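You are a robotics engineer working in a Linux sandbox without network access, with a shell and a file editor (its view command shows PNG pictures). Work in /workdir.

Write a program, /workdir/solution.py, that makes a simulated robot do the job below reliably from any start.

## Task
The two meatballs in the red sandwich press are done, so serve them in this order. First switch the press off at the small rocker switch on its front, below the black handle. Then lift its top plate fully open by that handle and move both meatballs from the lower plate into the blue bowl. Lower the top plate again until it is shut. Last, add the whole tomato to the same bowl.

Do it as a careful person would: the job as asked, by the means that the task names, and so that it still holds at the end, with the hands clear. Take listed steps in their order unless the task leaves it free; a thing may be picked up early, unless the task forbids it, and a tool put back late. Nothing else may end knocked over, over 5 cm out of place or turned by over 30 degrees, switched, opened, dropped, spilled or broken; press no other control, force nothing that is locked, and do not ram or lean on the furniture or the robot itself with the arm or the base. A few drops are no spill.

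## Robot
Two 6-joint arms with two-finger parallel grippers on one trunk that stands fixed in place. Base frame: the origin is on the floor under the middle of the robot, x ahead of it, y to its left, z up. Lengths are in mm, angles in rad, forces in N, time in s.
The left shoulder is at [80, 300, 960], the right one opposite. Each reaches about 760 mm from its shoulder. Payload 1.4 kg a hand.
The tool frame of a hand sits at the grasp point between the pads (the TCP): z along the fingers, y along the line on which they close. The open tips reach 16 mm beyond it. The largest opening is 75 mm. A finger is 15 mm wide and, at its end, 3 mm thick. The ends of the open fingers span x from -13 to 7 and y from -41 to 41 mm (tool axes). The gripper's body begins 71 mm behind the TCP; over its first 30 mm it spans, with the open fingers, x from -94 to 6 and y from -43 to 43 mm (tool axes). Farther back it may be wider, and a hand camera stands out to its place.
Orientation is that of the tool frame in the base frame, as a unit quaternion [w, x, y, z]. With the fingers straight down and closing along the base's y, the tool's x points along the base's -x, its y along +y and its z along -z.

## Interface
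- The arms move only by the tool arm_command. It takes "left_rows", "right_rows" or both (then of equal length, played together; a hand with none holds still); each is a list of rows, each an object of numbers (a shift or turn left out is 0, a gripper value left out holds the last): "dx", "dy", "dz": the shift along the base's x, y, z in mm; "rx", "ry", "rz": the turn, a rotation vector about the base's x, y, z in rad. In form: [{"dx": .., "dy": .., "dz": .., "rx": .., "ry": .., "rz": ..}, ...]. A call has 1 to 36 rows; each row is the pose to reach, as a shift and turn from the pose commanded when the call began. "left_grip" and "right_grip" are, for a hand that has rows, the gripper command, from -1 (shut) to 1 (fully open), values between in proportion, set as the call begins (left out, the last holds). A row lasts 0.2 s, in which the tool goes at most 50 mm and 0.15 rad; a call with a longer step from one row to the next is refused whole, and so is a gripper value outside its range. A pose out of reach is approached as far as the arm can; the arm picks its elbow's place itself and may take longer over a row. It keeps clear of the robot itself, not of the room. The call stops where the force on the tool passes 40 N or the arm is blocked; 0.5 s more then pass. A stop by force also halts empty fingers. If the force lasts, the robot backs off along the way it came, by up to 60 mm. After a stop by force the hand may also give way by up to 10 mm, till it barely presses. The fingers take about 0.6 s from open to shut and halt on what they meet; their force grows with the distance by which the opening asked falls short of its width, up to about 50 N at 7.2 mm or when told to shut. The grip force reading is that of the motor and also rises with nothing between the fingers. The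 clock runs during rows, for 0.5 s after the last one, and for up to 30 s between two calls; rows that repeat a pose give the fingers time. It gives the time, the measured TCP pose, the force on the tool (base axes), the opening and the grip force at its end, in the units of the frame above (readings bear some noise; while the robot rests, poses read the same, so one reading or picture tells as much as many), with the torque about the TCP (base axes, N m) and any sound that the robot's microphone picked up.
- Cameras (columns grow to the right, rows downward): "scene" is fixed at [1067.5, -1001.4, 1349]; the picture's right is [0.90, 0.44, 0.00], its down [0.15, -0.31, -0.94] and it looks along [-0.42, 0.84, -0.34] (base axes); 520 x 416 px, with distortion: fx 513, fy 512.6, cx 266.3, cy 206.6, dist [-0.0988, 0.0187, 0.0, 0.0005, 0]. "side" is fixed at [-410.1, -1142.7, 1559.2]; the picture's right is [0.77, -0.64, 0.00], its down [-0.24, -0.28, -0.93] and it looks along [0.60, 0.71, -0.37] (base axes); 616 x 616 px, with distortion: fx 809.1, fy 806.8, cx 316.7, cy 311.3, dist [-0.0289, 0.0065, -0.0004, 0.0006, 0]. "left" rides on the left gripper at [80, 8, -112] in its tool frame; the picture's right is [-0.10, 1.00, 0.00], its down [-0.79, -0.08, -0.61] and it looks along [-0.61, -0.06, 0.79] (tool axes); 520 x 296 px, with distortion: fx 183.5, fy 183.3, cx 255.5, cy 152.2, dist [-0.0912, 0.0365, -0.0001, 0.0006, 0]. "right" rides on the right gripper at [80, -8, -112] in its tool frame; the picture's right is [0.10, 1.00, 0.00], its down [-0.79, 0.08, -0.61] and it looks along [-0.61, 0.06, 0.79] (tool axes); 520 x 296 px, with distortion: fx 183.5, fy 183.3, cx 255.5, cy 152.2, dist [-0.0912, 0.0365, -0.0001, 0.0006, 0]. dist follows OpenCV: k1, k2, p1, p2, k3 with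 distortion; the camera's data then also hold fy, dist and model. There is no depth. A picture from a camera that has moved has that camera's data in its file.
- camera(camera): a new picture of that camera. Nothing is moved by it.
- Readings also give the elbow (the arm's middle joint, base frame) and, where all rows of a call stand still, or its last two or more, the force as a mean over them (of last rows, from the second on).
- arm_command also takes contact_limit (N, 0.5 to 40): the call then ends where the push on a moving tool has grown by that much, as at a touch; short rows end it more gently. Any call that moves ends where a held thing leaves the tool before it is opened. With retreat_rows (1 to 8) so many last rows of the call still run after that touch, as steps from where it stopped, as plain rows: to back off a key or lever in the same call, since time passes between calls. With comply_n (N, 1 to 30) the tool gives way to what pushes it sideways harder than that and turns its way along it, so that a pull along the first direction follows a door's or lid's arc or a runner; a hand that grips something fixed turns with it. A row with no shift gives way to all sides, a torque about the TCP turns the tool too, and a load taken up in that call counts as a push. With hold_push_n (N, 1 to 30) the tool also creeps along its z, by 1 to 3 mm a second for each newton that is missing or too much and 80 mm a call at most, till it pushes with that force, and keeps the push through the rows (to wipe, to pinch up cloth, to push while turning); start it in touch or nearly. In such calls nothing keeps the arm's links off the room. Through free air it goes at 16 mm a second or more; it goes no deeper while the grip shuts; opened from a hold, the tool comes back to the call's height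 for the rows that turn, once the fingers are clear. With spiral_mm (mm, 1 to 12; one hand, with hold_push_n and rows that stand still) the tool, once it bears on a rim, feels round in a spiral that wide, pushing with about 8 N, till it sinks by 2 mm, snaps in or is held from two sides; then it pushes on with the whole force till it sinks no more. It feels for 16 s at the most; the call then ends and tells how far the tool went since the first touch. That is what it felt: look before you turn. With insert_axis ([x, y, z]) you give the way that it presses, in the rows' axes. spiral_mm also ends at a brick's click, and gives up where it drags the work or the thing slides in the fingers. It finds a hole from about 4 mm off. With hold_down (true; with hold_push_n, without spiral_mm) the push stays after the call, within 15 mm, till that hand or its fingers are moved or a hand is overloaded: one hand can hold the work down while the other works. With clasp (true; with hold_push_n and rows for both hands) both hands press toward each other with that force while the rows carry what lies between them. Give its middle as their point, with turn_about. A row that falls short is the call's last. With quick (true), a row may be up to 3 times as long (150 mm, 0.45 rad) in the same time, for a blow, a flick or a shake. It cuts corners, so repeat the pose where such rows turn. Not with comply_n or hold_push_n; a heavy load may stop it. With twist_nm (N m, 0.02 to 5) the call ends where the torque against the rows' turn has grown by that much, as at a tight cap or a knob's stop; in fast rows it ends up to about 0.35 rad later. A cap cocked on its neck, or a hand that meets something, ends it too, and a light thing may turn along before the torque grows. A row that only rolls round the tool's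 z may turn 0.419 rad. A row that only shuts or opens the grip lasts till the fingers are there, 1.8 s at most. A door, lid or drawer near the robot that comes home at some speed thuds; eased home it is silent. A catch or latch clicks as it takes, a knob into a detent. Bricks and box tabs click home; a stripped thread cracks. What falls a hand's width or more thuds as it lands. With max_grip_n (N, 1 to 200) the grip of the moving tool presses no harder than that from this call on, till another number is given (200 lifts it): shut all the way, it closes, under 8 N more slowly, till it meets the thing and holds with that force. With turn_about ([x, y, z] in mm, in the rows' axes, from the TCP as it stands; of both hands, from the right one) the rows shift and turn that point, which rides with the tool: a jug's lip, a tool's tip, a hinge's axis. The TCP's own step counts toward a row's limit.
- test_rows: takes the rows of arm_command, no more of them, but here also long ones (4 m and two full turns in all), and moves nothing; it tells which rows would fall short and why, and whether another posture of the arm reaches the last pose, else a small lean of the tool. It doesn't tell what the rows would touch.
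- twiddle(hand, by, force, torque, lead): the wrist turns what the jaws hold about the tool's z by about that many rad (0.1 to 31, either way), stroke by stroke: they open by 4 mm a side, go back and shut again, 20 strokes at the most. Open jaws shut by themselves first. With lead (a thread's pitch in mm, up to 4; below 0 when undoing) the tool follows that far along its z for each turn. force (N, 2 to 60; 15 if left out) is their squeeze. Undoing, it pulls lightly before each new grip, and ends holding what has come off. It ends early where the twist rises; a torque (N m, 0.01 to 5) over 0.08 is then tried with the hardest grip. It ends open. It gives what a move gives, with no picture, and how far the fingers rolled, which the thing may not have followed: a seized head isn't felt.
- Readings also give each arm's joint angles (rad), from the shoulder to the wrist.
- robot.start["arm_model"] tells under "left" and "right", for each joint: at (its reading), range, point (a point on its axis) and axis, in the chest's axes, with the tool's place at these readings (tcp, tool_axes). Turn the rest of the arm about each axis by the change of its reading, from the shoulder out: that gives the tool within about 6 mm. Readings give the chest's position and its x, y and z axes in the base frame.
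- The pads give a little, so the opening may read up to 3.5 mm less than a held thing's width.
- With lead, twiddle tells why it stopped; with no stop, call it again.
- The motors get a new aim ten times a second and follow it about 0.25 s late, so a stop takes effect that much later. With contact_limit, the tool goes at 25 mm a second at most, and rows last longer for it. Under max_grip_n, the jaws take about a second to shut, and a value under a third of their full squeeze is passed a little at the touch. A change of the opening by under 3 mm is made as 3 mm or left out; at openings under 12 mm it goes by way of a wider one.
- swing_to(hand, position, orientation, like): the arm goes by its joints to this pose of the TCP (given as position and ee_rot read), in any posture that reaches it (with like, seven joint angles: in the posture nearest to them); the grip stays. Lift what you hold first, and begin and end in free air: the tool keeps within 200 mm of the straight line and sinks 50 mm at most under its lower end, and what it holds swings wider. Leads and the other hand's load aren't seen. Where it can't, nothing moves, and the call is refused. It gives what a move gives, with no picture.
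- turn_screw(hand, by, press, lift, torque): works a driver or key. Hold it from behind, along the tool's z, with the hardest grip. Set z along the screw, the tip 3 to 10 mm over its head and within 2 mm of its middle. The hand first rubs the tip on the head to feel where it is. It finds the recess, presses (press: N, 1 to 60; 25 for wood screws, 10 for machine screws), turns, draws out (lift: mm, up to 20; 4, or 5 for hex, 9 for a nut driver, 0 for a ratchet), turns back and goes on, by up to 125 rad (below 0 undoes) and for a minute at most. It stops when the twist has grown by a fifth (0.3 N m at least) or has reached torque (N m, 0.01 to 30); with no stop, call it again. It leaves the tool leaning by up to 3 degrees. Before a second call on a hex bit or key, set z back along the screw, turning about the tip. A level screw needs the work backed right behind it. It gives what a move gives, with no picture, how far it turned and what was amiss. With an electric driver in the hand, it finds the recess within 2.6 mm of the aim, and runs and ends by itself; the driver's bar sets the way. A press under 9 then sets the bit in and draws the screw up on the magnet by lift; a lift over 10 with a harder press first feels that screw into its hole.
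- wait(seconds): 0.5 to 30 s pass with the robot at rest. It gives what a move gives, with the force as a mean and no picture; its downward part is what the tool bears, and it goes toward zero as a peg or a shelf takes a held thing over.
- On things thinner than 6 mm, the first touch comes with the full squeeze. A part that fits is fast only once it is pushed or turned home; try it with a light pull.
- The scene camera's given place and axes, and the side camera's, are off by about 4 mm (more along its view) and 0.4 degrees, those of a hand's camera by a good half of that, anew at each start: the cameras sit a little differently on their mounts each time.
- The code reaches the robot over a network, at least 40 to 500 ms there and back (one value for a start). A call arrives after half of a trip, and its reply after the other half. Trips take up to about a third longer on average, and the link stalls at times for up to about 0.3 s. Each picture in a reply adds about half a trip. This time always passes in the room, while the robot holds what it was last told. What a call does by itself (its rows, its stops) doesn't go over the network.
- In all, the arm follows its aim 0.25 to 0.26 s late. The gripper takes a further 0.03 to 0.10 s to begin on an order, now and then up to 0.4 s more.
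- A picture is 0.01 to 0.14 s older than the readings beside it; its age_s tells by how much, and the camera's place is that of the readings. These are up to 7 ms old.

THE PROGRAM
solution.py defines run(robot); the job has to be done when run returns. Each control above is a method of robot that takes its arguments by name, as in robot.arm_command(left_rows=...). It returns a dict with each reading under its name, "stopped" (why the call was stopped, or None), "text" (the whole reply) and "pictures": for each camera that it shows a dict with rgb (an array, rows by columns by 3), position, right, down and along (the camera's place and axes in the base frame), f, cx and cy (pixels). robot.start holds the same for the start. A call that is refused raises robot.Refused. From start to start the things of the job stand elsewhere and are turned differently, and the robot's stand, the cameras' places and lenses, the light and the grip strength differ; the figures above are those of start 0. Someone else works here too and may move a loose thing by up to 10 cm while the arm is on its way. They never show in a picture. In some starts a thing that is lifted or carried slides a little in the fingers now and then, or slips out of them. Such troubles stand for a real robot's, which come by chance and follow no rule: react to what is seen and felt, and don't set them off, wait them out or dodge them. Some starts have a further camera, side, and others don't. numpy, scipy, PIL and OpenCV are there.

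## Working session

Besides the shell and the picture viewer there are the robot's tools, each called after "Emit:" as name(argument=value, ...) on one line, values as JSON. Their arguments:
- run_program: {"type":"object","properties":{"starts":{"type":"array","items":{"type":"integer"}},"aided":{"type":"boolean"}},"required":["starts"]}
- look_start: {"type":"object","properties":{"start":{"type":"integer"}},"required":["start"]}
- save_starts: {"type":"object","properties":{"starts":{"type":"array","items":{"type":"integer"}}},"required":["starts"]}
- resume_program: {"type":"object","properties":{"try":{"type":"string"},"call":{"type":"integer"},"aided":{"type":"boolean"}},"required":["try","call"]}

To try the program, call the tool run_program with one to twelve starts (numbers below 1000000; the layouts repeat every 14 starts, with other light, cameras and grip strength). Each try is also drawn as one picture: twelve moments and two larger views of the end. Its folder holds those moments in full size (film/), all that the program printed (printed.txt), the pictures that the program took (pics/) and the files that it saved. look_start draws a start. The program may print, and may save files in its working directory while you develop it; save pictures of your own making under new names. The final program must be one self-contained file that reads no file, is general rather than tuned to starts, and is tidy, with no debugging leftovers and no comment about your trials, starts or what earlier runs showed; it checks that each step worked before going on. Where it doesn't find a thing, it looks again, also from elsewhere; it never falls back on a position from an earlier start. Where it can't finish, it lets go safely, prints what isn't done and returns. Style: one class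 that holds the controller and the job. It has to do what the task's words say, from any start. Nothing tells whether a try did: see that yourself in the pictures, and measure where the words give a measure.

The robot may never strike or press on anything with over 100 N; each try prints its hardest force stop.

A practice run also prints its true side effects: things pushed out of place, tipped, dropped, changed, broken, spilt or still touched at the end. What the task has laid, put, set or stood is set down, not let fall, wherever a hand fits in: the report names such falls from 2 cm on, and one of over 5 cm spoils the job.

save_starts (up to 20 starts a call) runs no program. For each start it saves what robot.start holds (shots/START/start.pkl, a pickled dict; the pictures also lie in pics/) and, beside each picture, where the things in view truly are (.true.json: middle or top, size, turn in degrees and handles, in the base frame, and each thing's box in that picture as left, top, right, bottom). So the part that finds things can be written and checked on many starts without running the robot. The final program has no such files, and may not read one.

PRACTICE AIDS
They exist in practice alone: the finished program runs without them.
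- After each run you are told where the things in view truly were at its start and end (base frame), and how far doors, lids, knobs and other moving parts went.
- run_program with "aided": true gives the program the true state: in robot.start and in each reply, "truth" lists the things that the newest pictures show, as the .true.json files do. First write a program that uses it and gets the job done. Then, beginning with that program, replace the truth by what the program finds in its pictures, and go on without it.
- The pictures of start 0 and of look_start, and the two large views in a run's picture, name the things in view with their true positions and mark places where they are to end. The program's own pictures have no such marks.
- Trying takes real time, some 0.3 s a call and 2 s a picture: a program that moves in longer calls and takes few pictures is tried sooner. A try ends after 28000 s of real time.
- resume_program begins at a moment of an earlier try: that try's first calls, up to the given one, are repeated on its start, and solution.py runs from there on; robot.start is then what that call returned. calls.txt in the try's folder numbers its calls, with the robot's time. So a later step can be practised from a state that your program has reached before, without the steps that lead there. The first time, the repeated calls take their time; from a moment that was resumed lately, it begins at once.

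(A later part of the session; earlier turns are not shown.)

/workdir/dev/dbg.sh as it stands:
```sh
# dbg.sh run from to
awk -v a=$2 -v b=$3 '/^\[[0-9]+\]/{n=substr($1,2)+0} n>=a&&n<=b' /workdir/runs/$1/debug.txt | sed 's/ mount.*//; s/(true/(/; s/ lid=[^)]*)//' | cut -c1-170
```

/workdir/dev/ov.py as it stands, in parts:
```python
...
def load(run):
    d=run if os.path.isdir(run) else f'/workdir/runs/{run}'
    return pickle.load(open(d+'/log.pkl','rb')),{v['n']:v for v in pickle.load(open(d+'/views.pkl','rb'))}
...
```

Emit:
run_program(starts=[0,1,2,3,4,5,7,8,9,10,12,13], aided=true)

```text
start 0: the program ran to its end; ended at 327 s after 182 calls; force stops 0; side effects: meatball was let fall 4 cm into its place; meatball was let fall 3 cm into its place; picture: runs/016_start0/film.png
truly, at the start (base frame, mm): sandwich press switch middle [580.0, 2.0, 767.0], turned to 7.0 degrees (shut -7.0, open 7.0); sandwich press plate middle [614.0, 160.0, 851.0], turned to 7.4 degrees (shut 0.0, open 100.0); meatball middle [617.0, 51.0, 815.0], turned 79.0 degrees; blue rice bowl middle [768.0, -121.0, 768.0], turned 94.0 degrees; meatball middle [562.0, 111.0, 815.0], turned -88.0 degrees; tomato middle [504.0, -86.0, 766.0], turned 19.0 degrees; sandwich press middle [629.0, 171.0, 774.0], turned -55.0 degrees; sandwich press cord middle [757.0, 331.0, 775.0]
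truly, at the end (base frame, mm): sandwich press switch middle [581.0, 2.0, 768.0], turned to -7.0 degrees (shut -7.0, open 7.0); sandwich press plate middle [610.0, 157.0, 833.0], turned to -0.0 degrees (shut 0.0, open 100.0); meatball middle [756.0, -133.0, 759.0], turned 96.0 degrees; blue rice bowl middle [768.0, -121.0, 768.0], turned 93.0 degrees; meatball middle [784.0, -115.0, 761.0], turned -120.0 degrees; tomato middle [781.0, -133.0, 800.0], turned 8.0 degrees; sandwich press middle [629.0, 170.0, 774.0], turned -55.0 degrees
truly, parts that move: sandwich press switch turns from -7 (shut) to 7 (open) degrees: 7 at the start, -7 to 7 on the way, -7 at the end; sandwich press plate turns from 0 (shut) to 100 (open) degrees: 7.4 at the start, -0 to 100 on the way, -0 at the end
    spot tomato right @press [337.  -51.9  63.5] err [ 1.6 -2.6  3.5] r+0.2 27 1.00
[182] t=326.6 right n=25 p=[ 356.8 -414.3  987.3] F=[ 4.2 -1.1  1.9] w=72.4 f=0.0 
The meatballs and the tomato are in the bowl; the press is off and shut.
 calls 183

start 1: the program ran to its end; ended at 294 s after 175 calls; force stops 0; side effects: meatball was let fall 2 cm into its place; picture: runs/016_start1/film.png
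truly, at the start (base frame, mm): sandwich press switch middle [580.0, -48.0, 767.0], turned to 7.0 degrees (shut -7.0, open 7.0); sandwich press plate middle [614.0, 110.0, 854.0], turned to 8.6 degrees (shut 0.0, open 100.0); meatball middle [645.0, 6.0, 815.0], turned 73.0 degrees; blue rice bowl middle [779.0, -182.0, 768.0], turned -90.0 degrees; meatball middle [546.0, 136.0, 815.0], turned -87.0 degrees; tomato middle [526.0, -210.0, 766.0], turned -122.0 degrees; sandwich press middle [629.0, 121.0, 774.0], turned -55.0 degrees; sandwich press cord middle [757.0, 281.0, 775.0]
truly, at the end (base frame, mm): sandwich press switch middle [580.0, -48.0, 768.0], turned to -7.0 degrees (shut -7.0, open 7.0); sandwich press plate middle [610.0, 107.0, 833.0], turned to -0.0 degrees (shut 0.0, open 100.0); meatball middle [765.0, -179.0, 760.0], turned 82.0 degrees; blue rice bowl middle [779.0, -183.0, 768.0], turned -92.0 degrees; tomato middle [794.0, -183.0, 801.0], turned -125.0 degrees
truly, parts that move: sandwich press switch turns from -7 (shut) to 7 (open) degrees: 7 at the start, -7 to 7 on the way, -7 at the end; sandwich press plate turns from 0 (shut) to 100 (open) degrees: 8.6 at the start, -0 to 100 on the way, -0 at the end
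    confirm tomato right @press [345.2 -44.   65. ] err [ 1.5 -4.8  4. ] r+0.4 27 0.87
[175] t=294.2 right n=24 p=[ 354.  -414.4  997.7] F=[ 3.  -1.1  1.7] w=69.7 f=0.1 
The meatballs and the tomato are in the bowl; the press is off and shut.
 calls 176

start 2: the program ran to its end; ended at 346 s after 180 calls; force stops 0; side effects: meatball was let fall 3 cm into its place; picture: runs/016_start2/film.png
truly, at the start (base frame, mm): sandwich press switch middle [480.0, 2.0, 767.0], turned to 7.0 degrees (shut -7.0, open 7.0); sandwich press plate middle [514.0, 159.0, 850.0], turned to 7.0 degrees (shut 0.0, open 100.0); meatball middle [520.0, 29.0, 815.0], turned -64.0 degrees; blue rice bowl middle [693.0, -144.0, 768.0], turned 107.0 degrees; meatball middle [465.0, 103.0, 815.0], turned 24.0 degrees; tomato middle [404.0, -74.0, 766.0], turned -90.0 degrees; sandwich press middle [529.0, 171.0, 774.0], turned -55.0 degrees; sandwich press cord middle [657.0, 331.0, 775.0]
truly, at the end (base frame, mm): sandwich press switch middle [480.0, 2.0, 768.0], turned to -7.0 degrees (shut -7.0, open 7.0); sandwich press plate middle [510.0, 157.0, 833.0], turned to -0.0 degrees (shut 0.0, open 100.0); blue rice bowl middle [693.0, -145.0, 768.0], turned 105.0 degrees; meatball middle [687.0, -130.0, 759.0], turned 137.0 degrees; tomato middle [707.0, -145.0, 799.0], turned -121.0 degrees; sandwich press middle [529.0, 171.0, 774.0], turned -55.0 degrees; sandwich press cord middle [657.0, 331.0, 775.0]
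truly, parts that move: sandwich press switch turns from -7 (shut) to 7 (open) degrees: 7 at the start, -7 to 7 on the way, -7 at the end; sandwich press plate turns from 0 (shut) to 100 (open) degrees: 7 at the start, -0 to 100 on the way, -0 at the end
    confirm tomato right @press [360.8 -35.4  57.7] err [-0.1  0.  -1.3] r+0.5 33 0.97
[180] t=345.6 right n=15 p=[ 347.9 -407.3  994.1] F=[ 5.5 -3.4  2.9] w=72.2 f=0.1 
The meatballs and the tomato are in the bowl; the press is off and shut.
 calls 181

start 3: the program ran to its end; ended at 272 s after 176 calls; force stops 0; side effects: none; picture: runs/016_start3/film.png
truly, at the start (base frame, mm): sandwich press switch middle [530.0, 2.0, 767.0], turned to 7.0 degrees (shut -7.0, open 7.0); sandwich press plate middle [564.0, 160.0, 853.0], turned to 8.2 degrees (shut 0.0, open 100.0); meatball middle [553.0, 104.0, 815.0], turned -58.0 degrees; blue rice bowl middle [617.0, -130.0, 768.0], turned -160.0 degrees; tomato middle [367.0, -199.0, 766.0], turned 144.0 degrees; sandwich press middle [579.0, 171.0, 774.0], turned -55.0 degrees; sandwich press cord middle [707.0, 331.0, 775.0]; sandwich press plug middle [800.0, 350.0, 754.0], turned -90.0 degrees
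truly, at the end (base frame, mm): sandwich press switch middle [530.0, 2.0, 768.0], turned to -7.0 degrees (shut -7.0, open 7.0); sandwich press plate middle [560.0, 157.0, 833.0], turned to -0.0 degrees (shut 0.0, open 100.0); meatball middle [630.0, -124.0, 761.0], turned -82.0 degrees; blue rice bowl middle [616.0, -130.0, 768.0], turned -160.0 degrees; meatball middle [600.0, -138.0, 761.0], turned 17.0 degrees; tomato middle [620.0, -129.0, 803.0], turned 145.0 degrees; sandwich press middle [579.0, 171.0, 774.0], turned -55.0 degrees; sandwich press cord middle [707.0, 331.0, 775.0]
truly, parts that move: sandwich press switch turns from -7 (shut) to 7 (open) degrees: 7 at the start, -7 to 7 on the way, -7 at the end; sandwich press plate turns from 0 (shut) to 100 (open) degrees: 8.2 at the start, -0 to 100 on the way, -0 at the end
    confirm tomato right @press [ 269.  -139.6   63.1] err [-0.3 -1.1  0.1] r+0.6 35 1.00
[176] t=272.2 right n=27 p=[ 365.  -417.8  995.4] F=[ 3.4 -1.   1.8] w=70.6 f=0.1 
The meatballs and the tomato are in the bowl; the press is off and shut.
 calls 177

start 4: the program ran to its end; ended at 308 s after 183 calls; force stops 0; side effects: none; picture: runs/016_start4/film.png
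truly, at the start (base frame, mm): sandwich press switch middle [530.0, 2.0, 767.0], turned to 7.0 degrees (shut -7.0, open 7.0); sandwich press plate middle [564.0, 160.0, 851.0], turned to 7.4 degrees (shut 0.0, open 100.0); meatball middle [559.0, 64.0, 815.0], turned -28.0 degrees; blue rice bowl middle [588.0, -133.0, 768.0], turned 130.0 degrees; meatball middle [506.0, 136.0, 815.0], turned -168.0 degrees; tomato middle [366.0, -194.0, 766.0], turned 28.0 degrees; sandwich press middle [579.0, 171.0, 774.0], turned -55.0 degrees; sandwich press cord middle [707.0, 331.0, 775.0]; sandwich press plug middle [800.0, 350.0, 754.0], turned -90.0 degrees
truly, at the end (base frame, mm): sandwich press switch middle [530.0, 2.0, 768.0], turned to -7.0 degrees (shut -7.0, open 7.0); sandwich press plate middle [561.0, 157.0, 833.0], turned to -0.0 degrees (shut 0.0, open 100.0); meatball middle [573.0, -143.0, 761.0], turned -65.0 degrees; blue rice bowl middle [588.0, -133.0, 768.0], turned 130.0 degrees; meatball middle [606.0, -137.0, 761.0], turned 173.0 degrees; tomato middle [587.0, -116.0, 795.0], turned 16.0 degrees; sandwich press middle [580.0, 171.0, 774.0], turned -55.0 degrees; sandwich press cord middle [707.0, 331.0, 775.0]
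truly, parts that move: sandwich press switch turns from -7 (shut) to 7 (open) degrees: 7 at the start, -7 to 7 on the way, -7 at the end; sandwich press plate turns from 0 (shut) to 100 (open) degrees: 7.4 at the start, -0 to 100 on the way, -0 at the end
    spot tomato right @press [ 243.9 -160.3   60.1] err [ 4.8 -1.4  5.1] r-0.1 25 0.89
[183] t=307.9 right n=26 p=[ 353.8 -417.4  996.1] F=[5.6 0.  2.4] w=70.8 f=0.0 
The meatballs and the tomato are in the bowl; the press is off and shut.
 calls 184

start 5: the program ran to its end; ended at 299 s after 186 calls; force stops 0; side effects: none; picture: runs/016_start5/film.png
truly, at the start (base frame, mm): sandwich press switch middle [530.0, 2.0, 767.0], turned to 7.0 degrees (shut -7.0, open 7.0); sandwich press plate middle [564.0, 160.0, 853.0], turned to 8.2 degrees (shut 0.0, open 100.0); meatball middle [571.0, 51.0, 815.0], turned 142.0 degrees; blue rice bowl middle [597.0, -164.0, 768.0], turned 101.0 degrees; meatball middle [514.0, 158.0, 815.0], turned 55.0 degrees; tomato middle [424.0, -104.0, 766.0], turned -14.0 degrees; sandwich press middle [579.0, 171.0, 774.0], turned -55.0 degrees; sandwich press cord middle [707.0, 331.0, 775.0]; sandwich press plug middle [800.0, 350.0, 754.0], turned -90.0 degrees
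truly, at the end (base frame, mm): sandwich press switch middle [530.0, 2.0, 768.0], turned to -7.0 degrees (shut -7.0, open 7.0); sandwich press plate middle [561.0, 157.0, 833.0], turned to -0.0 degrees (shut 0.0, open 100.0); meatball middle [606.0, -151.0, 761.0], turned 129.0 degrees; blue rice bowl middle [596.0, -165.0, 768.0], turned 102.0 degrees; meatball middle [594.0, -181.0, 760.0], turned 86.0 degrees; tomato middle [612.0, -169.0, 801.0], turned -30.0 degrees; sandwich press middle [579.0, 171.0, 774.0], turned -55.0 degrees; sandwich press cord middle [707.0, 331.0, 775.0]
truly, parts that move: sandwich press switch turns from -7 (shut) to 7 (open) degrees: 7 at the start, -7 to 7 on the way, -7 at the end; sandwich press plate turns from 0 (shut) to 100 (open) degrees: 8.2 at the start, -0 to 100 on the way, -0 at the end
    spot tomato right @press [ 298.7 -168.9   67.5] err [ 1.3 -0.9  6.5] r+0.0 26 1.00
[186] t=299.1 right n=19 p=[ 346.4 -415.   990.9] F=[ 3.1 -0.8  1.6] w=72.4 f=0.0 
The meatballs and the tomato are in the bowl; the press is off and shut.
 calls 187

start 7: the program ran to its end; ended at 340 s after 185 calls; force stops 1, the hardest at 40 N; side effects: none; picture: runs/016_start7/film.png
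truly, at the start (base frame, mm): sandwich press switch middle [580.0, -48.0, 767.0], turned to 7.0 degrees (shut -7.0, open 7.0); sandwich press plate middle [614.0, 110.0, 852.0], turned to 7.9 degrees (shut 0.0, open 100.0); meatball middle [582.0, 28.0, 815.0], turned 28.0 degrees; blue rice bowl middle [735.0, -181.0, 768.0], turned -106.0 degrees; meatball middle [523.0, 156.0, 815.0], turned 37.0 degrees; tomato middle [547.0, -218.0, 766.0], turned -4.0 degrees; sandwich press middle [629.0, 121.0, 774.0], turned -55.0 degrees; sandwich press cord middle [757.0, 281.0, 775.0]
truly, at the end (base frame, mm): sandwich press switch middle [581.0, -48.0, 768.0], turned to -7.0 degrees (shut -7.0, open 7.0); sandwich press plate middle [610.0, 107.0, 833.0], turned to -0.0 degrees (shut 0.0, open 100.0); meatball middle [756.0, -179.0, 762.0], turned -18.0 degrees; blue rice bowl middle [738.0, -183.0, 768.0], turned -111.0 degrees; meatball middle [719.0, -190.0, 762.0], turned -22.0 degrees; tomato middle [740.0, -167.0, 800.0], turned 21.0 degrees
truly, parts that move: sandwich press switch turns from -7 (shut) to 7 (open) degrees: 7 at the start, -7 to 7 on the way, -7 at the end; sandwich press plate turns from 0 (shut) to 100 (open) degrees: 7.9 at the start, -0 to 100 on the way, -0 at the end
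    spot tomato right @press [301.5 -77.2  62.9] err [ 1.9 -3.   2.9] r+0.2 30 1.00
[185] t=340.1 right n=23 p=[ 353.1 -408.6  996.4] F=[ 5.3 -1.8  3.4] w=70.7 f=0.0 
The meatballs and the tomato are in the bowl; the press is off and shut.
 calls 186

start 8: the program ran to its end; ended at 295 s after 181 calls; force stops 0; side effects: meatball was let fall 2 cm into its place; picture: runs/016_start8/film.png
truly, at the start (base frame, mm): sandwich press switch middle [580.0, 2.0, 767.0], turned to 7.0 degrees (shut -7.0, open 7.0); sandwich press plate middle [614.0, 160.0, 852.0], turned to 8.0 degrees (shut 0.0, open 100.0); meatball middle [619.0, 38.0, 815.0], turned -40.0 degrees; blue rice bowl middle [753.0, -168.0, 768.0], turned 130.0 degrees; meatball middle [537.0, 191.0, 815.0], turned -160.0 degrees; tomato middle [552.0, -96.0, 766.0], turned 95.0 degrees; sandwich press middle [629.0, 171.0, 774.0], turned -55.0 degrees; sandwich press cord middle [757.0, 331.0, 775.0]
truly, at the end (base frame, mm): sandwich press switch middle [581.0, 2.0, 768.0], turned to -7.0 degrees (shut -7.0, open 7.0); sandwich press plate middle [610.0, 157.0, 833.0], turned to -0.0 degrees (shut 0.0, open 100.0); meatball middle [767.0, -170.0, 762.0], turned -55.0 degrees; blue rice bowl middle [752.0, -170.0, 768.0], turned 130.0 degrees; tomato middle [755.0, -174.0, 803.0], turned 84.0 degrees; sandwich press middle [629.0, 171.0, 774.0], turned -55.0 degrees
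truly, parts that move: sandwich press switch turns from -7 (shut) to 7 (open) degrees: 7 at the start, -7 to 7 on the way, -7 at the end; sandwich press plate turns from 0 (shut) to 100 (open) degrees: 8 at the start, -0 to 100 on the way, -0 at the end
    confirm tomato right @press [354.5 -96.7  65.5] err [-0.4 -2.   2.5] r+0.1 26 1.00
[181] t=294.9 right n=24 p=[ 358.3 -415.6 1003.5] F=[ 3.3 -1.3  0.3] w=73.2 f=0.1 
The meatballs and the tomato are in the bowl; the press is off and shut.
 calls 182

start 9: the program ran to its end; ended at 333 s after 171 calls; force stops 0; side effects: meatball was let fall 3 cm into its place; picture: runs/016_start9/film.png
truly, at the start (base frame, mm): sandwich press switch middle [580.0, -48.0, 767.0], turned to 7.0 degrees (shut -7.0, open 7.0); sandwich press plate middle [614.0, 110.0, 853.0], turned to 8.5 degrees (shut 0.0, open 100.0); meatball middle [582.0, 94.0, 815.0], turned -128.0 degrees; blue rice bowl middle [752.0, -162.0, 768.0], turned 81.0 degrees; meatball middle [497.0, 152.0, 815.0], turned -90.0 degrees; tomato middle [581.0, -199.0, 766.0], turned 29.0 degrees; sandwich press middle [629.0, 121.0, 774.0], turned -55.0 degrees; sandwich press cord middle [757.0, 281.0, 775.0]
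truly, at the end (base frame, mm): sandwich press switch middle [580.0, -48.0, 768.0], turned to -7.0 degrees (shut -7.0, open 7.0); sandwich press plate middle [610.0, 107.0, 833.0], turned to -0.0 degrees (shut 0.0, open 100.0); meatball middle [767.0, -166.0, 760.0], turned -119.0 degrees; blue rice bowl middle [752.0, -163.0, 768.0], turned 80.0 degrees; meatball middle [735.0, -160.0, 760.0], turned -158.0 degrees; tomato middle [760.0, -165.0, 802.0], turned 24.0 degrees
truly, parts that move: sandwich press switch turns from -7 (shut) to 7 (open) degrees: 7 at the start, -7 to 7 on the way, -7 at the end; sandwich press plate turns from 0 (shut) to 100 (open) degrees: 8.5 at the start, -0 to 100 on the way, -0 at the end
    confirm tomato right @press [310.7 -59.1  65.1] err [ 1.3 -2.4  3.1] r+0.0 28 0.97
[171] t=332.6 right n=25 p=[ 347.7 -412.7  998.4] F=[ 4.3 -0.6  2.4] w=70.2 f=0.1 
The meatballs and the tomato are in the bowl; the press is off and shut.
 calls 172

start 10: the program ran to its end; ended at 383 s after 229 calls; force stops 0; side effects: meatball was let fall 2 cm into its place; picture: runs/016_start10/film.png
truly, at the start (base frame, mm): sandwich press switch middle [530.0, 2.0, 767.0], turned to 7.0 degrees (shut -7.0, open 7.0); sandwich press plate middle [564.0, 159.0, 850.0], turned to 7.0 degrees (shut 0.0, open 100.0); meatball middle [542.0, 57.0, 815.0], turned -13.0 degrees; blue rice bowl middle [673.0, -156.0, 768.0], turned 155.0 degrees; meatball middle [493.0, 139.0, 815.0], turned 107.0 degrees; tomato middle [546.0, -168.0, 766.0], turned -169.0 degrees; sandwich press middle [579.0, 171.0, 774.0], turned -55.0 degrees; sandwich press cord middle [707.0, 331.0, 775.0]; sandwich press plug middle [800.0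, 350.0, 754.0], turned -90.0 degrees
truly, at the end (base frame, mm): sandwich press switch middle [530.0, 2.0, 768.0], turned to -7.0 degrees (shut -7.0, open 7.0); sandwich press plate middle [561.0, 157.0, 833.0], turned to -0.0 degrees (shut 0.0, open 100.0); meatball middle [688.0, -159.0, 761.0], turned -18.0 degrees; blue rice bowl middle [671.0, -157.0, 768.0], turned 155.0 degrees; meatball middle [654.0, -165.0, 761.0], turned 66.0 degrees; tomato middle [670.0, -141.0, 796.0], turned -178.0 degrees; sandwich press middle [580.0, 171.0, 774.0], turned -55.0 degrees; sandwich press cord middle [707.0, 331.0, 775.0]
truly, parts that move: sandwich press switch turns from -7 (shut) to 7 (open) degrees: 7 at the start, -7 to 7 on the way, -7 at the end; sandwich press plate turns from 0 (shut) to 100 (open) degrees: 7 at the start, -0 to 100 on the way, -0 at the end
RuntimeError: the bowl was not found
[229] t=382.9 right n=12 p=[ 356.1 -407.3  994.7] F=[ 3.8 -0.6  2.5] w=72.7 f=0.0 
Stopped: the bowl was not found. Not done: add the tomato to the bowl; take the hand clear.
 calls 230

start 12: the program ran to its end; ended at 295 s after 186 calls; force stops 0; side effects: meatball was let fall 2 cm into its place; meatball was let fall 4 cm into its place; picture: runs/016_start12/film.png
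truly, at the start (base frame, mm): sandwich press switch middle [580.0, 2.0, 767.0], turned to 7.0 degrees (shut -7.0, open 7.0); sandwich press plate middle [614.0, 160.0, 853.0], turned to 8.3 degrees (shut 0.0, open 100.0); meatball middle [611.0, 79.0, 815.0], turned -119.0 degrees; blue rice bowl middle [766.0, -128.0, 768.0], turned 16.0 degrees; meatball middle [563.0, 164.0, 815.0], turned 39.0 degrees; tomato middle [524.0, -116.0, 766.0], turned -89.0 degrees; sandwich press middle [629.0, 171.0, 774.0], turned -55.0 degrees; sandwich press cord middle [757.0, 331.0, 775.0]
truly, at the end (base frame, mm): sandwich press switch middle [581.0, 2.0, 768.0], turned to -7.0 degrees (shut -7.0, open 7.0); sandwich press plate middle [610.0, 157.0, 833.0], turned to -0.0 degrees (shut 0.0, open 100.0); meatball middle [783.0, -133.0, 761.0], turned -164.0 degrees; blue rice bowl middle [766.0, -128.0, 768.0], turned 15.0 degrees; meatball middle [751.0, -120.0, 760.0], turned 59.0 degrees; tomato middle [775.0, -116.0, 801.0], turned -104.0 degrees; sandwich press middle [629.0, 171.0, 774.0], turned -55.0 degrees
truly, parts that move: sandwich press switch turns from -7 (shut) to 7 (open) degrees: 7 at the start, -7 to 7 on the way, -7 at the end; sandwich press plate turns from 0 (shut) to 100 (open) degrees: 8.3 at the start, -0 to 100 on the way, -0 at the end
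    confirm tomato right @press [323.7 -53.5  66. ] err [ 4.9 -8.5  5. ] r+0.4 24 0.92
[186] t=294.9 right n=25 p=[ 353.7 -417.2 1001.6] F=[2.5 0.5 0.4] w=70.5 f=0.1 
The meatballs and the tomato are in the bowl; the press is off and shut.
 calls 187

start 13: the program ran to its end; ended at 341 s after 207 calls; force stops 0; side effects: meatball was let fall 3 cm into its place; meatball was let fall 2 cm into its place; picture: runs/016_start13/film.png
truly, at the start (base frame, mm): sandwich press switch middle [580.0, -48.0, 767.0], turned to 7.0 degrees (shut -7.0, open 7.0); sandwich press plate middle [614.0, 110.0, 853.0], turned to 8.2 degrees (shut 0.0, open 100.0); meatball middle [593.0, 10.0, 815.0], turned 132.0 degrees; blue rice bowl middle [775.0, -200.0, 768.0], turned 178.0 degrees; meatball middle [563.0, 109.0, 815.0], turned 43.0 degrees; tomato middle [504.0, -192.0, 766.0], turned 62.0 degrees; sandwich press middle [629.0, 121.0, 774.0], turned -55.0 degrees; sandwich press cord middle [757.0, 281.0, 775.0]
truly, at the end (base frame, mm): sandwich press switch middle [580.0, -48.0, 768.0], turned to -7.0 degrees (shut -7.0, open 7.0); sandwich press plate middle [610.0, 107.0, 833.0], turned to -0.0 degrees (shut 0.0, open 100.0); blue rice bowl middle [775.0, -201.0, 768.0], turned 176.0 degrees; meatball middle [787.0, -214.0, 761.0], turned -16.0 degrees; tomato middle [761.0, -206.0, 795.0], turned 66.0 degrees
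truly, parts that move: sandwich press switch turns from -7 (shut) to 7 (open) degrees: 7 at the start, -7 to 7 on the way, -7 at the end; sandwich press plate turns from 0 (shut) to 100 (open) degrees: 8.2 at the start, -0 to 100 on the way, -0 at the end
    spot tomato right @press [341.2 -81.3  60.3] err [-2.4 -1.9  5.3] r-0.3 21 0.75
[207] t=340.8 right n=20 p=[ 351.5 -410.  1000. ] F=[ 5.4 -1.3  2.7] w=70.6 f=0.0 
The meatballs and the tomato are in the bowl; the press is off and shut.
 calls 208
```

```bash
cd /workdir/dev; python summ.py 016
```

```text
== 016_start0 calls 183 side The meatballs and the tomato are in the bowl; the press is off and shut.
   [83] release meatball 2 rel bowl [4. 0.] h 59 pitch 29 hold [-2.  0.  4.] true [-8. -2.  1.]
   [116] release meatball 2 rel bowl [1. 0.] h 58 pitch 30 hold [-6. -0.  5.] true [-6. -2.  0.]
   [176] release tomato rel bowl [ 3. -3.] h 65 pitch 26 hold [-4. -0. -1.] true [-3. -4. -8.]
   [177] tomato moved [ 5. -5. -2.] tilt 27
   plans 3 3 switch 1 unaligned 0 bowl [ 768. -121.  768.]
== 016_start1 calls 176 side The meatballs and the tomato are in the bowl; the press is off and shut.
   [76] release meatball 2 rel bowl [ 9. -1.] h 50 pitch 26 hold [-1.  0.  8.] true [-1. -1.  6.]
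   [110] release meatball 2 rel bowl [ 2. -6.] h 47 pitch 29 hold [-3.  0.  4.] true [2. 0. 6.]
   [169] release tomato rel bowl [ 4. -3.] h 66 pitch 25 hold [-3.  0.  1.] true [ 0. -1. -2.]
   plans 3 3 switch 1 unaligned 0 bowl [ 779. -182.  768.]
== 016_start2 calls 181 side The meatballs and the tomato are in the bowl; the press is off and shut.
   [84] release meatball 2 rel bowl [-3. -2.] h 42 pitch 50 hold [-4.  0.  4.] true [-1. -0. -1.]
   [114] release meatball 2 rel bowl [18. 20.] h 47 pitch 29 hold [2. 0. 9.] true [-6. -0.  8.]
   [174] release tomato rel bowl [14.  0.] h 59 pitch 47 hold [-2.  0.  3.] true [-4. -2.  3.]
   plans 3 3 switch 1 unaligned 3 bowl [ 693. -144.  768.]
== 016_start3 calls 177 side The meatballs and the tomato are in the bowl; the press is off and shut.
   [81] release meatball 2 rel bowl [8. 3.] h 28 pitch 68 hold [-3. -0.  2.] true [-5. -3.  5.]
   [114] release meatball 2 rel bowl [-17.  -7.] h 36 pitch 72 hold [-1. -0.  5.] true [-3. -3.  8.]
   [170] release tomato rel bowl [3. 2.] h 65 pitch 62 hold [-6.  0.  2.] true [-7. -1. -1.]
   plans 3 3 switch 1 unaligned 0 bowl [ 617. -130.  768.]
== 016_start4 calls 184 side The meatballs and the tomato are in the bowl; the press is off and shut.
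   [78] release meatball 2 rel bowl [1. 0.] h 31 pitch 73 hold [-0. -0.  7.] true [-2. -0. -0.]
   [121] release meatball 2 rel bowl [20.  3.] h 43 pitch 59 hold [-3.  0.  9.] true [ 1. -3. -2.]
   [177] release tomato rel bowl [1. 0.] h 66 pitch 62 hold [-6.  0.  1.] true [-7. -0. -1.]
   [178] tomato moved [-3. 12. -7.] tilt 41
   plans 4 3 switch 1 unaligned 0 bowl [ 588. -133.  768.]
== 016_start5 calls 187 side The meatballs and the tomato are in the bowl; the press is off and shut.
   [94] release meatball 2 rel bowl [-1.  0.] h 21 pitch 49 hold [2. 0. 4.] true [13.  3. 11.]
   [124] release meatball 2 rel bowl [-14. -22.] h 39 pitch 75 hold [ 1. -0.  8.] true [-2.  1. 10.]
   [180] release tomato rel bowl [ 1. -2.] h 66 pitch 62 hold [-7.  0.  2.] true [-5. -0.  1.]
   [181] tomato moved [ 5. -1. -1.] tilt 26
   plans 3 3 switch 1 unaligned 0 bowl [ 597. -164.  768.]
== 016_start7 calls 186 side The meatballs and the tomato are in the bowl; the press is off and shut.
   [83] release meatball 2 rel bowl [16. -2.] h 31 pitch 40 hold [7. 0. 8.] true [-2.  3. 10.]
   [114] bowl moved [-1. -2.  4.] tilt 8
   [116] bowl moved [ 2.  0. -2.] tilt 5
   [117] release meatball 2 rel bowl [-8. -1.] h 31 pitch 47 hold [-3.  0.  5.] true [-1. -1.  8.]
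   [118] bowl moved [ 2.  0. -2.] tilt 0
   [179] release tomato rel bowl [6. 0.] h 64 pitch 41 hold [-7. -0.  2.] true [-6. -1.  2.]
   [180] tomato moved [-4. 13. -3.] tilt 33
   plans 3 3 switch 1 unaligned 0 bowl [ 738. -183.  768.]
== 016_start8 calls 182 side The meatballs and the tomato are in the bowl; the press is off and shut.
   [84] release meatball 2 rel bowl [14.  0.] h 27 pitch 32 hold [6. 0. 7.] true [ 8. -0.  9.]
   [117] release meatball 2 rel bowl [-8. -6.] h 42 pitch 41 hold [-2. -0.  7.] true [-3.  1.  2.]
   [175] release tomato rel bowl [-1. -5.] h 66 pitch 36 hold [-2.  0.  2.] true [-2. -0. -0.]
   plans 3 3 switch 1 unaligned 0 bowl [ 753. -168.  768.]
== 016_start9 calls 172 side The meatballs and the tomato are in the bowl; the press is off and shut.
   [79] release meatball 2 rel bowl [16. -7.] h 46 pitch 29 hold [-1. -0.  8.] true [-2. -0.  3.]
   [109] release meatball 2 rel bowl [-6.  1.] h 54 pitch 34 hold [1. 0. 7.] true [1. 1. 2.]
   [165] release tomato rel bowl [ 7. -4.] h 70 pitch 33 hold [-0. -0.  3.] true [-5. -1.  0.]
   plans 3 3 switch 1 unaligned 0 bowl [ 752. -162.  768.]
== 016_start10 calls 230 side Stopped: the bowl was not found. Not done: add the tomato to the bowl; take the hand clear.
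   [84] release meatball 2 rel bowl [-5. -1.] h 32 pitch 55 hold [ 3. -0.  7.] true [0. 0. 1.]
   [116] release meatball 2 rel bowl [-20.  -4.] h 42 pitch 62 hold [3. 0. 9.] true [-3. -1.  2.]
   [172] release tomato rel bowl [-3.  0.] h 66 pitch 56 hold [-3.  0.  4.] true [-1.  1.  0.]
   [173] tomato moved [-2.  9. -6.] tilt 38
   plans 3 3 switch 1 unaligned 0 bowl [ 673. -156.  768.]
== 016_start12 calls 187 side The meatballs and the tomato are in the bowl; the press is off and shut.
   [94] release meatball 2 rel bowl [ 1. -4.] h 48 pitch 28 hold [0. 0. 2.] true [-1.  1. -0.]
   [124] release meatball 2 rel bowl [-1. -2.] h 55 pitch 32 hold [-0. -0.  7.] true [-6.  0.  6.]
   [180] release tomato rel bowl [-1. -1.] h 66 pitch 29 hold [-5.  0.  3.] true [-4. -1. -2.]
   [181] tomato moved [ 2.  7. -2.] tilt 22
   plans 3 3 switch 1 unaligned 0 bowl [ 766. -128.  768.]
== 016_start13 calls 208 side The meatballs and the tomato are in the bowl; the press is off and shut.
   [78] STOP stopped in row 6 (right hand): the held thing left the tool; the commanded pose is now the measured one
   [111] release meatball 2 rel bowl [14.  2.] h 53 pitch 27 hold [2. 0. 6.] true [-9. -1.  5.]
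   [143] release meatball 2 rel bowl [16. -9.] h 48 pitch 27 hold [-5.  0.  2.] true [-4. -1.  8.]
   [201] release tomato rel bowl [-5. -3.] h 63 pitch 33 hold [-0.  0.  3.] true [2. 3. 4.]
   plans 4 4 switch 1 unaligned 0 bowl [ 775. -200.  768.]
```

```bash
cd /workdir; sh dev/dbg.sh 016_start10 165 200
```

```text
[165] look right [(81, 0.98)] tool@press [ 310.6 -131.   124.2] jump [-1.2 -0.6 -1.7] [-0.3  0.3 -0. ]
    confirm bowl right @press [ 323.3 -112.9   26.8] err [ 2.4  0.6 -1.2] r-0.1 27 1.00
[166] t=308.0 right n=5 p=[ 662.5 -159.8  838.1] F=[-12.3  -2.2  -0.2] w=62.6 f=4.0 
[167] look right [(68, 0.99)] tool@press [ 317.2 -123.8   90.9] jump [ 0.1 -0.1  0.7] [ 0.   0.1 -0.1]
    confirm bowl right @press [ 323.  -113.2   26.3] err [ 2.1  0.4 -1.7] r-0.0 24 1.00
[168] t=309.9 right n=3 p=[ 668.8 -157.8  824.2] F=[-16.9  -4.2  -1. ] w=62.6 f=4.3 
[169] look right [(64, 1.0)] tool@press [ 319.8 -116.7   76.7] jump [1.2 0.5 0.5] [ 0.1 -0.1 -0.1]
    confirm bowl right @press [ 323.  -113.3   26.2] err [ 2.1  0.3 -1.8] r-0.0 21 0.81
[170] t=311.9 right n=3 p=[ 670.3 -157.6  813.8] F=[ 4.2  2.2 -0.7] w=62.6 f=4.0 
[171] look right [(80, 1.0)] tool@press [ 319.5 -115.4   65.6] jump [-0.4  0.3 -0.9] [-0.1  0.1 -0. ]
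    confirm bowl right @press [ 322.5 -112.4   26. ] err [ 1.6  1.1 -2. ] r-0.2 20 0.83
[172] t=314.1 right n=3 p=[ 670.1 -156.9  813.5] F=[-5.5 -1.  -0.1] w=72.7 f=0.2 
[173] t=316.4 right n=8 p=[ 651.5 -160.9  874.1] F=[7.  1.7 0.2] w=72.7 f=0.0 
[174] t=318.9 right n=8 p=[ 553.2 -127.2  955.2] F=[ 5.1  1.5 -0.1] w=72.7 f=0.1 
[175] look right [(220, 0.92)] tool@press [ 232.9 -191.9  208.6] jump [ 3.6  0.4 -0.3] [ 0.2 -0.2 -0.4]
    confirm bowl right FAILED r+0.0 10 0.43
    spot bowl right FAILED r-0.0 5 0.23
[176] look scene [(213, 0.96)] cpu 0.1
    spot bowl scene @press [ 339.1 -116.9   31.7] err [18.2 -3.3  3.7] r-0.0 21 0.95
[177] t=322.2 right n=7 p=[ 600.7 -209.6 1008.9] F=[1.2 1.3 0. ] w=72.7 f=0.1 
[178] look right [(133, 0.94)] tool@press [ 322.2 -198.1  265.6] jump [-4.1  1.6 -0.2] [0.  0.3 0.6]
    confirm bowl right FAILED r+0.0 11 0.52
    spot bowl right FAILED r-0.1 2 0.07
[179] look scene [(235, 0.96)] cpu 0.1
    spot bowl scene FAILED r+0.0 6 0.27
[180] look side [(230, 0.96)] cpu 0.1
    spot bowl side FAILED r-0.0 4 0.33
[181] t=327.2 right n=12 p=[ 413.2 -111.8 1064.1] F=[ 0.2  0.2 -0.8] w=72.7 f=0.1 
[182] look right [(209, 0.95)] tool@press [ 140.  -298.6  316.1] jump [ 2.8 -1.3  0.1] [-0.  -0.4 -0.4]
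    spot bowl right FAILED r+0.0 8 0.23
[183] look scene [(246, 0.96)] cpu 0.1
    spot bowl scene FAILED r+0.1 5 0.23
[184] look side [(200, 1.0)] cpu 0.1
    spot bowl side FAILED r-0.0 6 0.50
[185] t=331.3 right n=8 p=[ 441.2  -46.1 1045.7] F=[-8.  -6.4 -7.2] w=72.7 f=0.1 
[186] look right [(204, 0.94)] tool@press [ 104.2 -236.6  301. ] jump [-0.5 -0.5 -0.1] [-0.1  0.2  0.1]
    spot bowl right FAILED r+0.0 0 0.00
[187] t=334.3 right n=8 p=[ 544.6 -193.9  975. ] F=[1.1 0.7 1.7] w=72.7 f=0.0 
[188] look right [(136, 0.87)] tool@press [ 279.1 -237.2  233. ] jump [-3.   1.9  1.6] [0.3 0.  0.2]
    confirm bowl right FAILED r+0.0 7 0.37
    spot bowl right FAILED r+0.0 0 0.00
[189] look scene [(242, 0.96)] cpu 0.1
    spot bowl scene FAILED r+0.1 5 0.23
[190] look side [(231, 0.97)] cpu 0.1
    spot bowl side FAILED r-0.0 4 0.33
[191] t=338.5 right n=8 p=[ 426.8  -87.5 1022.4] F=[5.7 1.7 3.3] w=72.7 f=0.1 
[192] look right [(201, 0.92)] tool@press [ 128.4 -273.7  274. ] jump [ 2.7 -0.7 -1.3] [-0.3 -0.4 -0.3]
    spot bowl right FAILED r+0.0 8 0.40
[193] look scene [(247, 0.96)] cpu 0.1
    spot bowl scene FAILED r+0.0 0 0.00
[194] look side [(183, 0.99)] cpu 0.1
    spot bowl side FAILED r+0.0 3 0.25
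[195] t=342.4 right n=7 p=[485.8   4.  973.1] F=[-8.9 -5.4 -2.7] w=72.7 f=0.1 
[196] look right [(201, 0.96)] tool@press [  88.3 -171.7  223.9] jump [ 0.3 -0.2 -0.1] [ 0.  0. -0.]
    spot bowl right 3318 nothing
[197] t=345.7 right n=9 p=[ 503.4 -223.5  999.7] F=[ 3.3  1.2 -0.9] w=72.7 f=0.0 
[198] look right [(207, 0.92)] tool@press [ 279.8 -287.1  253.7] jump [-2.9  1.4  1.4] [0.3 0.4 0.2]
    confirm bowl right FAILED r+0.0 9 0.53
    spot bowl right FAILED r-0.0 3 0.12
[199] look scene [(247, 0.96)] cpu 0.1
    spot bowl scene FAILED r+0.1 5 0.23
[200] look side [(230, 0.96)] cpu 0.1
    spot bowl side FAILED r+0.0 5 0.42
```

```bash
cd /workdir; grep -n -i "stop" runs/016_start7/debug.txt | cut -c1-250; grep -n -i "stop" runs/016_start7/calls.txt | cut -c1-250; sh dev/dbg.sh 016_start7 104 120; cd dev; python - <<'E'
import pickle
L=pickle.load(open('/workdir/runs/016_start7/log.pkl','rb'))
last=None
for i,(n,k,o) in enumerate(L):
    s=[l for l in o['text'].split('\n') if l.startswith('stops so')]
    if s and s!=last: print(i,n,s); last=s
E
```

```text
161:[115] t=206.4 right n=0 p=[ 720.8 -182.7  780.3] F=[15.2  3.6 -2.1] w=29.6 f=6.8 stopped (right hand): the force on the tool passed its limit at 40 N (the readings are from after the stop); the commanded pose is now the measured one stopped (righ
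[104] t=184.1 left n=3 p=[ 770.5  303.7 1095.8] F=[-1.4 -0.5  0.1] w=54.8 f=0.1 
[105] t=186.5 left n=8 p=[ 716.1  283.  1112.3] F=[ 0.2  0.8 -1.4] w=55.1 f=1.5 
[106] t=188.1 left n=3 p=[ 710.8  284.9 1092.7] F=[-8.   2.3 -3.3] w=74.7 f=0.8 
[107] t=193.3 left n=22 p=[ 351.8  424.9 1002.3] F=[ 2.9 -0.3  1. ] w=74.7 f=0.0 
   search merit -11.7 cpu 1.7
PLAN place z [ 66.7  13.  -73.4] y [-19.2  98.1  -0.1] at [-9.7 -2.1 11.1] hold [-2.6  0.   4.8]
[108] t=198.3 right n=13 p=[ 697.4 -181.1  860.9] F=[-14.6  -1.7  -0.4] w=29.6 f=6.7 
[109] look right [(94, 0.76)] tool@press [ 289.1 -121.1  102.8] jump [-5.9  3.4  4.9] [0.6 0.5 0.1]
    confirm bowl right @press [311.4 -89.9  27.3] err [ 3.  -2.1 -0.7] r+0.1 26 0.96
[110] t=200.7 right n=5 p=[ 720.5 -185.   833.8] F=[-16.2  -2.3   0.8] w=29.6 f=7.1 
[111] look right [(93, 0.78)] tool@press [ 304.4 -105.4   74.5] jump [0.  1.  0.2] [ 0.   0.1 -0.1]
    confirm bowl right @press [311.3 -89.4  26.9] err [ 2.9 -1.6 -1.1] r-0.0 22 0.79
[112] t=202.8 right n=4 p=[ 719.5 -183.8  808.6] F=[-14.2  -2.    0.1] w=29.6 f=6.5 
[113] look right [(84, 0.87)] tool@press [ 303.4 -106.1   51. ] jump [1.  1.  0.7] [ 0.1 -0.1 -0. ]
    confirm bowl right @press [311.8 -87.6  25.9] err [ 3.4  0.2 -2.1] r-0.3 21 0.81
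[114] t=204.8 right n=3 p=[ 739.9 -180.1  826.4] F=[-12.5  -2.2   2.3] w=29.6 f=7.1 
[115] t=206.4 right n=0 p=[ 720.8 -182.7  780.3] F=[15.2  3.6 -2.1] w=29.6 f=6.8 stopped (right hand): the force on the tool passed its limit at 40 N (the readings are fr
[116] look right [(18, 0.26), (68, 0.86)] tool@press [302.8 -99.6  36. ] jump [ 1.   8.1 14.9] [ 1.8 -0.7  0.4]
    confirm bowl right @press [309.7 -85.3  23.4] err [-0.1  2.2 -6.6] r-0.3 13 0.46
[117] t=208.6 right n=3 p=[ 728.3 -181.6  797.3] F=[ 1.8  0.7 -1. ] w=39.2 f=0.1 
[118] t=211.1 right n=8 p=[ 693.7 -187.8  854.6] F=[10.7  2.2 -0.1] w=39.6 f=0.0 
[119] t=212.7 right n=3 p=[ 689.7 -188.2  848.1] F=[ 5.2  0.7 -0.5] w=75.1 f=0.1 
[120] t=214.5 right n=5 p=[ 600.8 -190.5  950.4] F=[ 3.2  0.1 -0.3] w=75.1 f=0.3 
115 wait ['stops so far: 1, the hardest at 40 N']
```

```bash
cd /workdir/dev; python ov.py 016_start10 2 1 175 178 188 176; ls -la ../v/ov.png
```

```text
-rw-r--r-- 1 agent agent 3608622 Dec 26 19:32 ../v/ov.png
```

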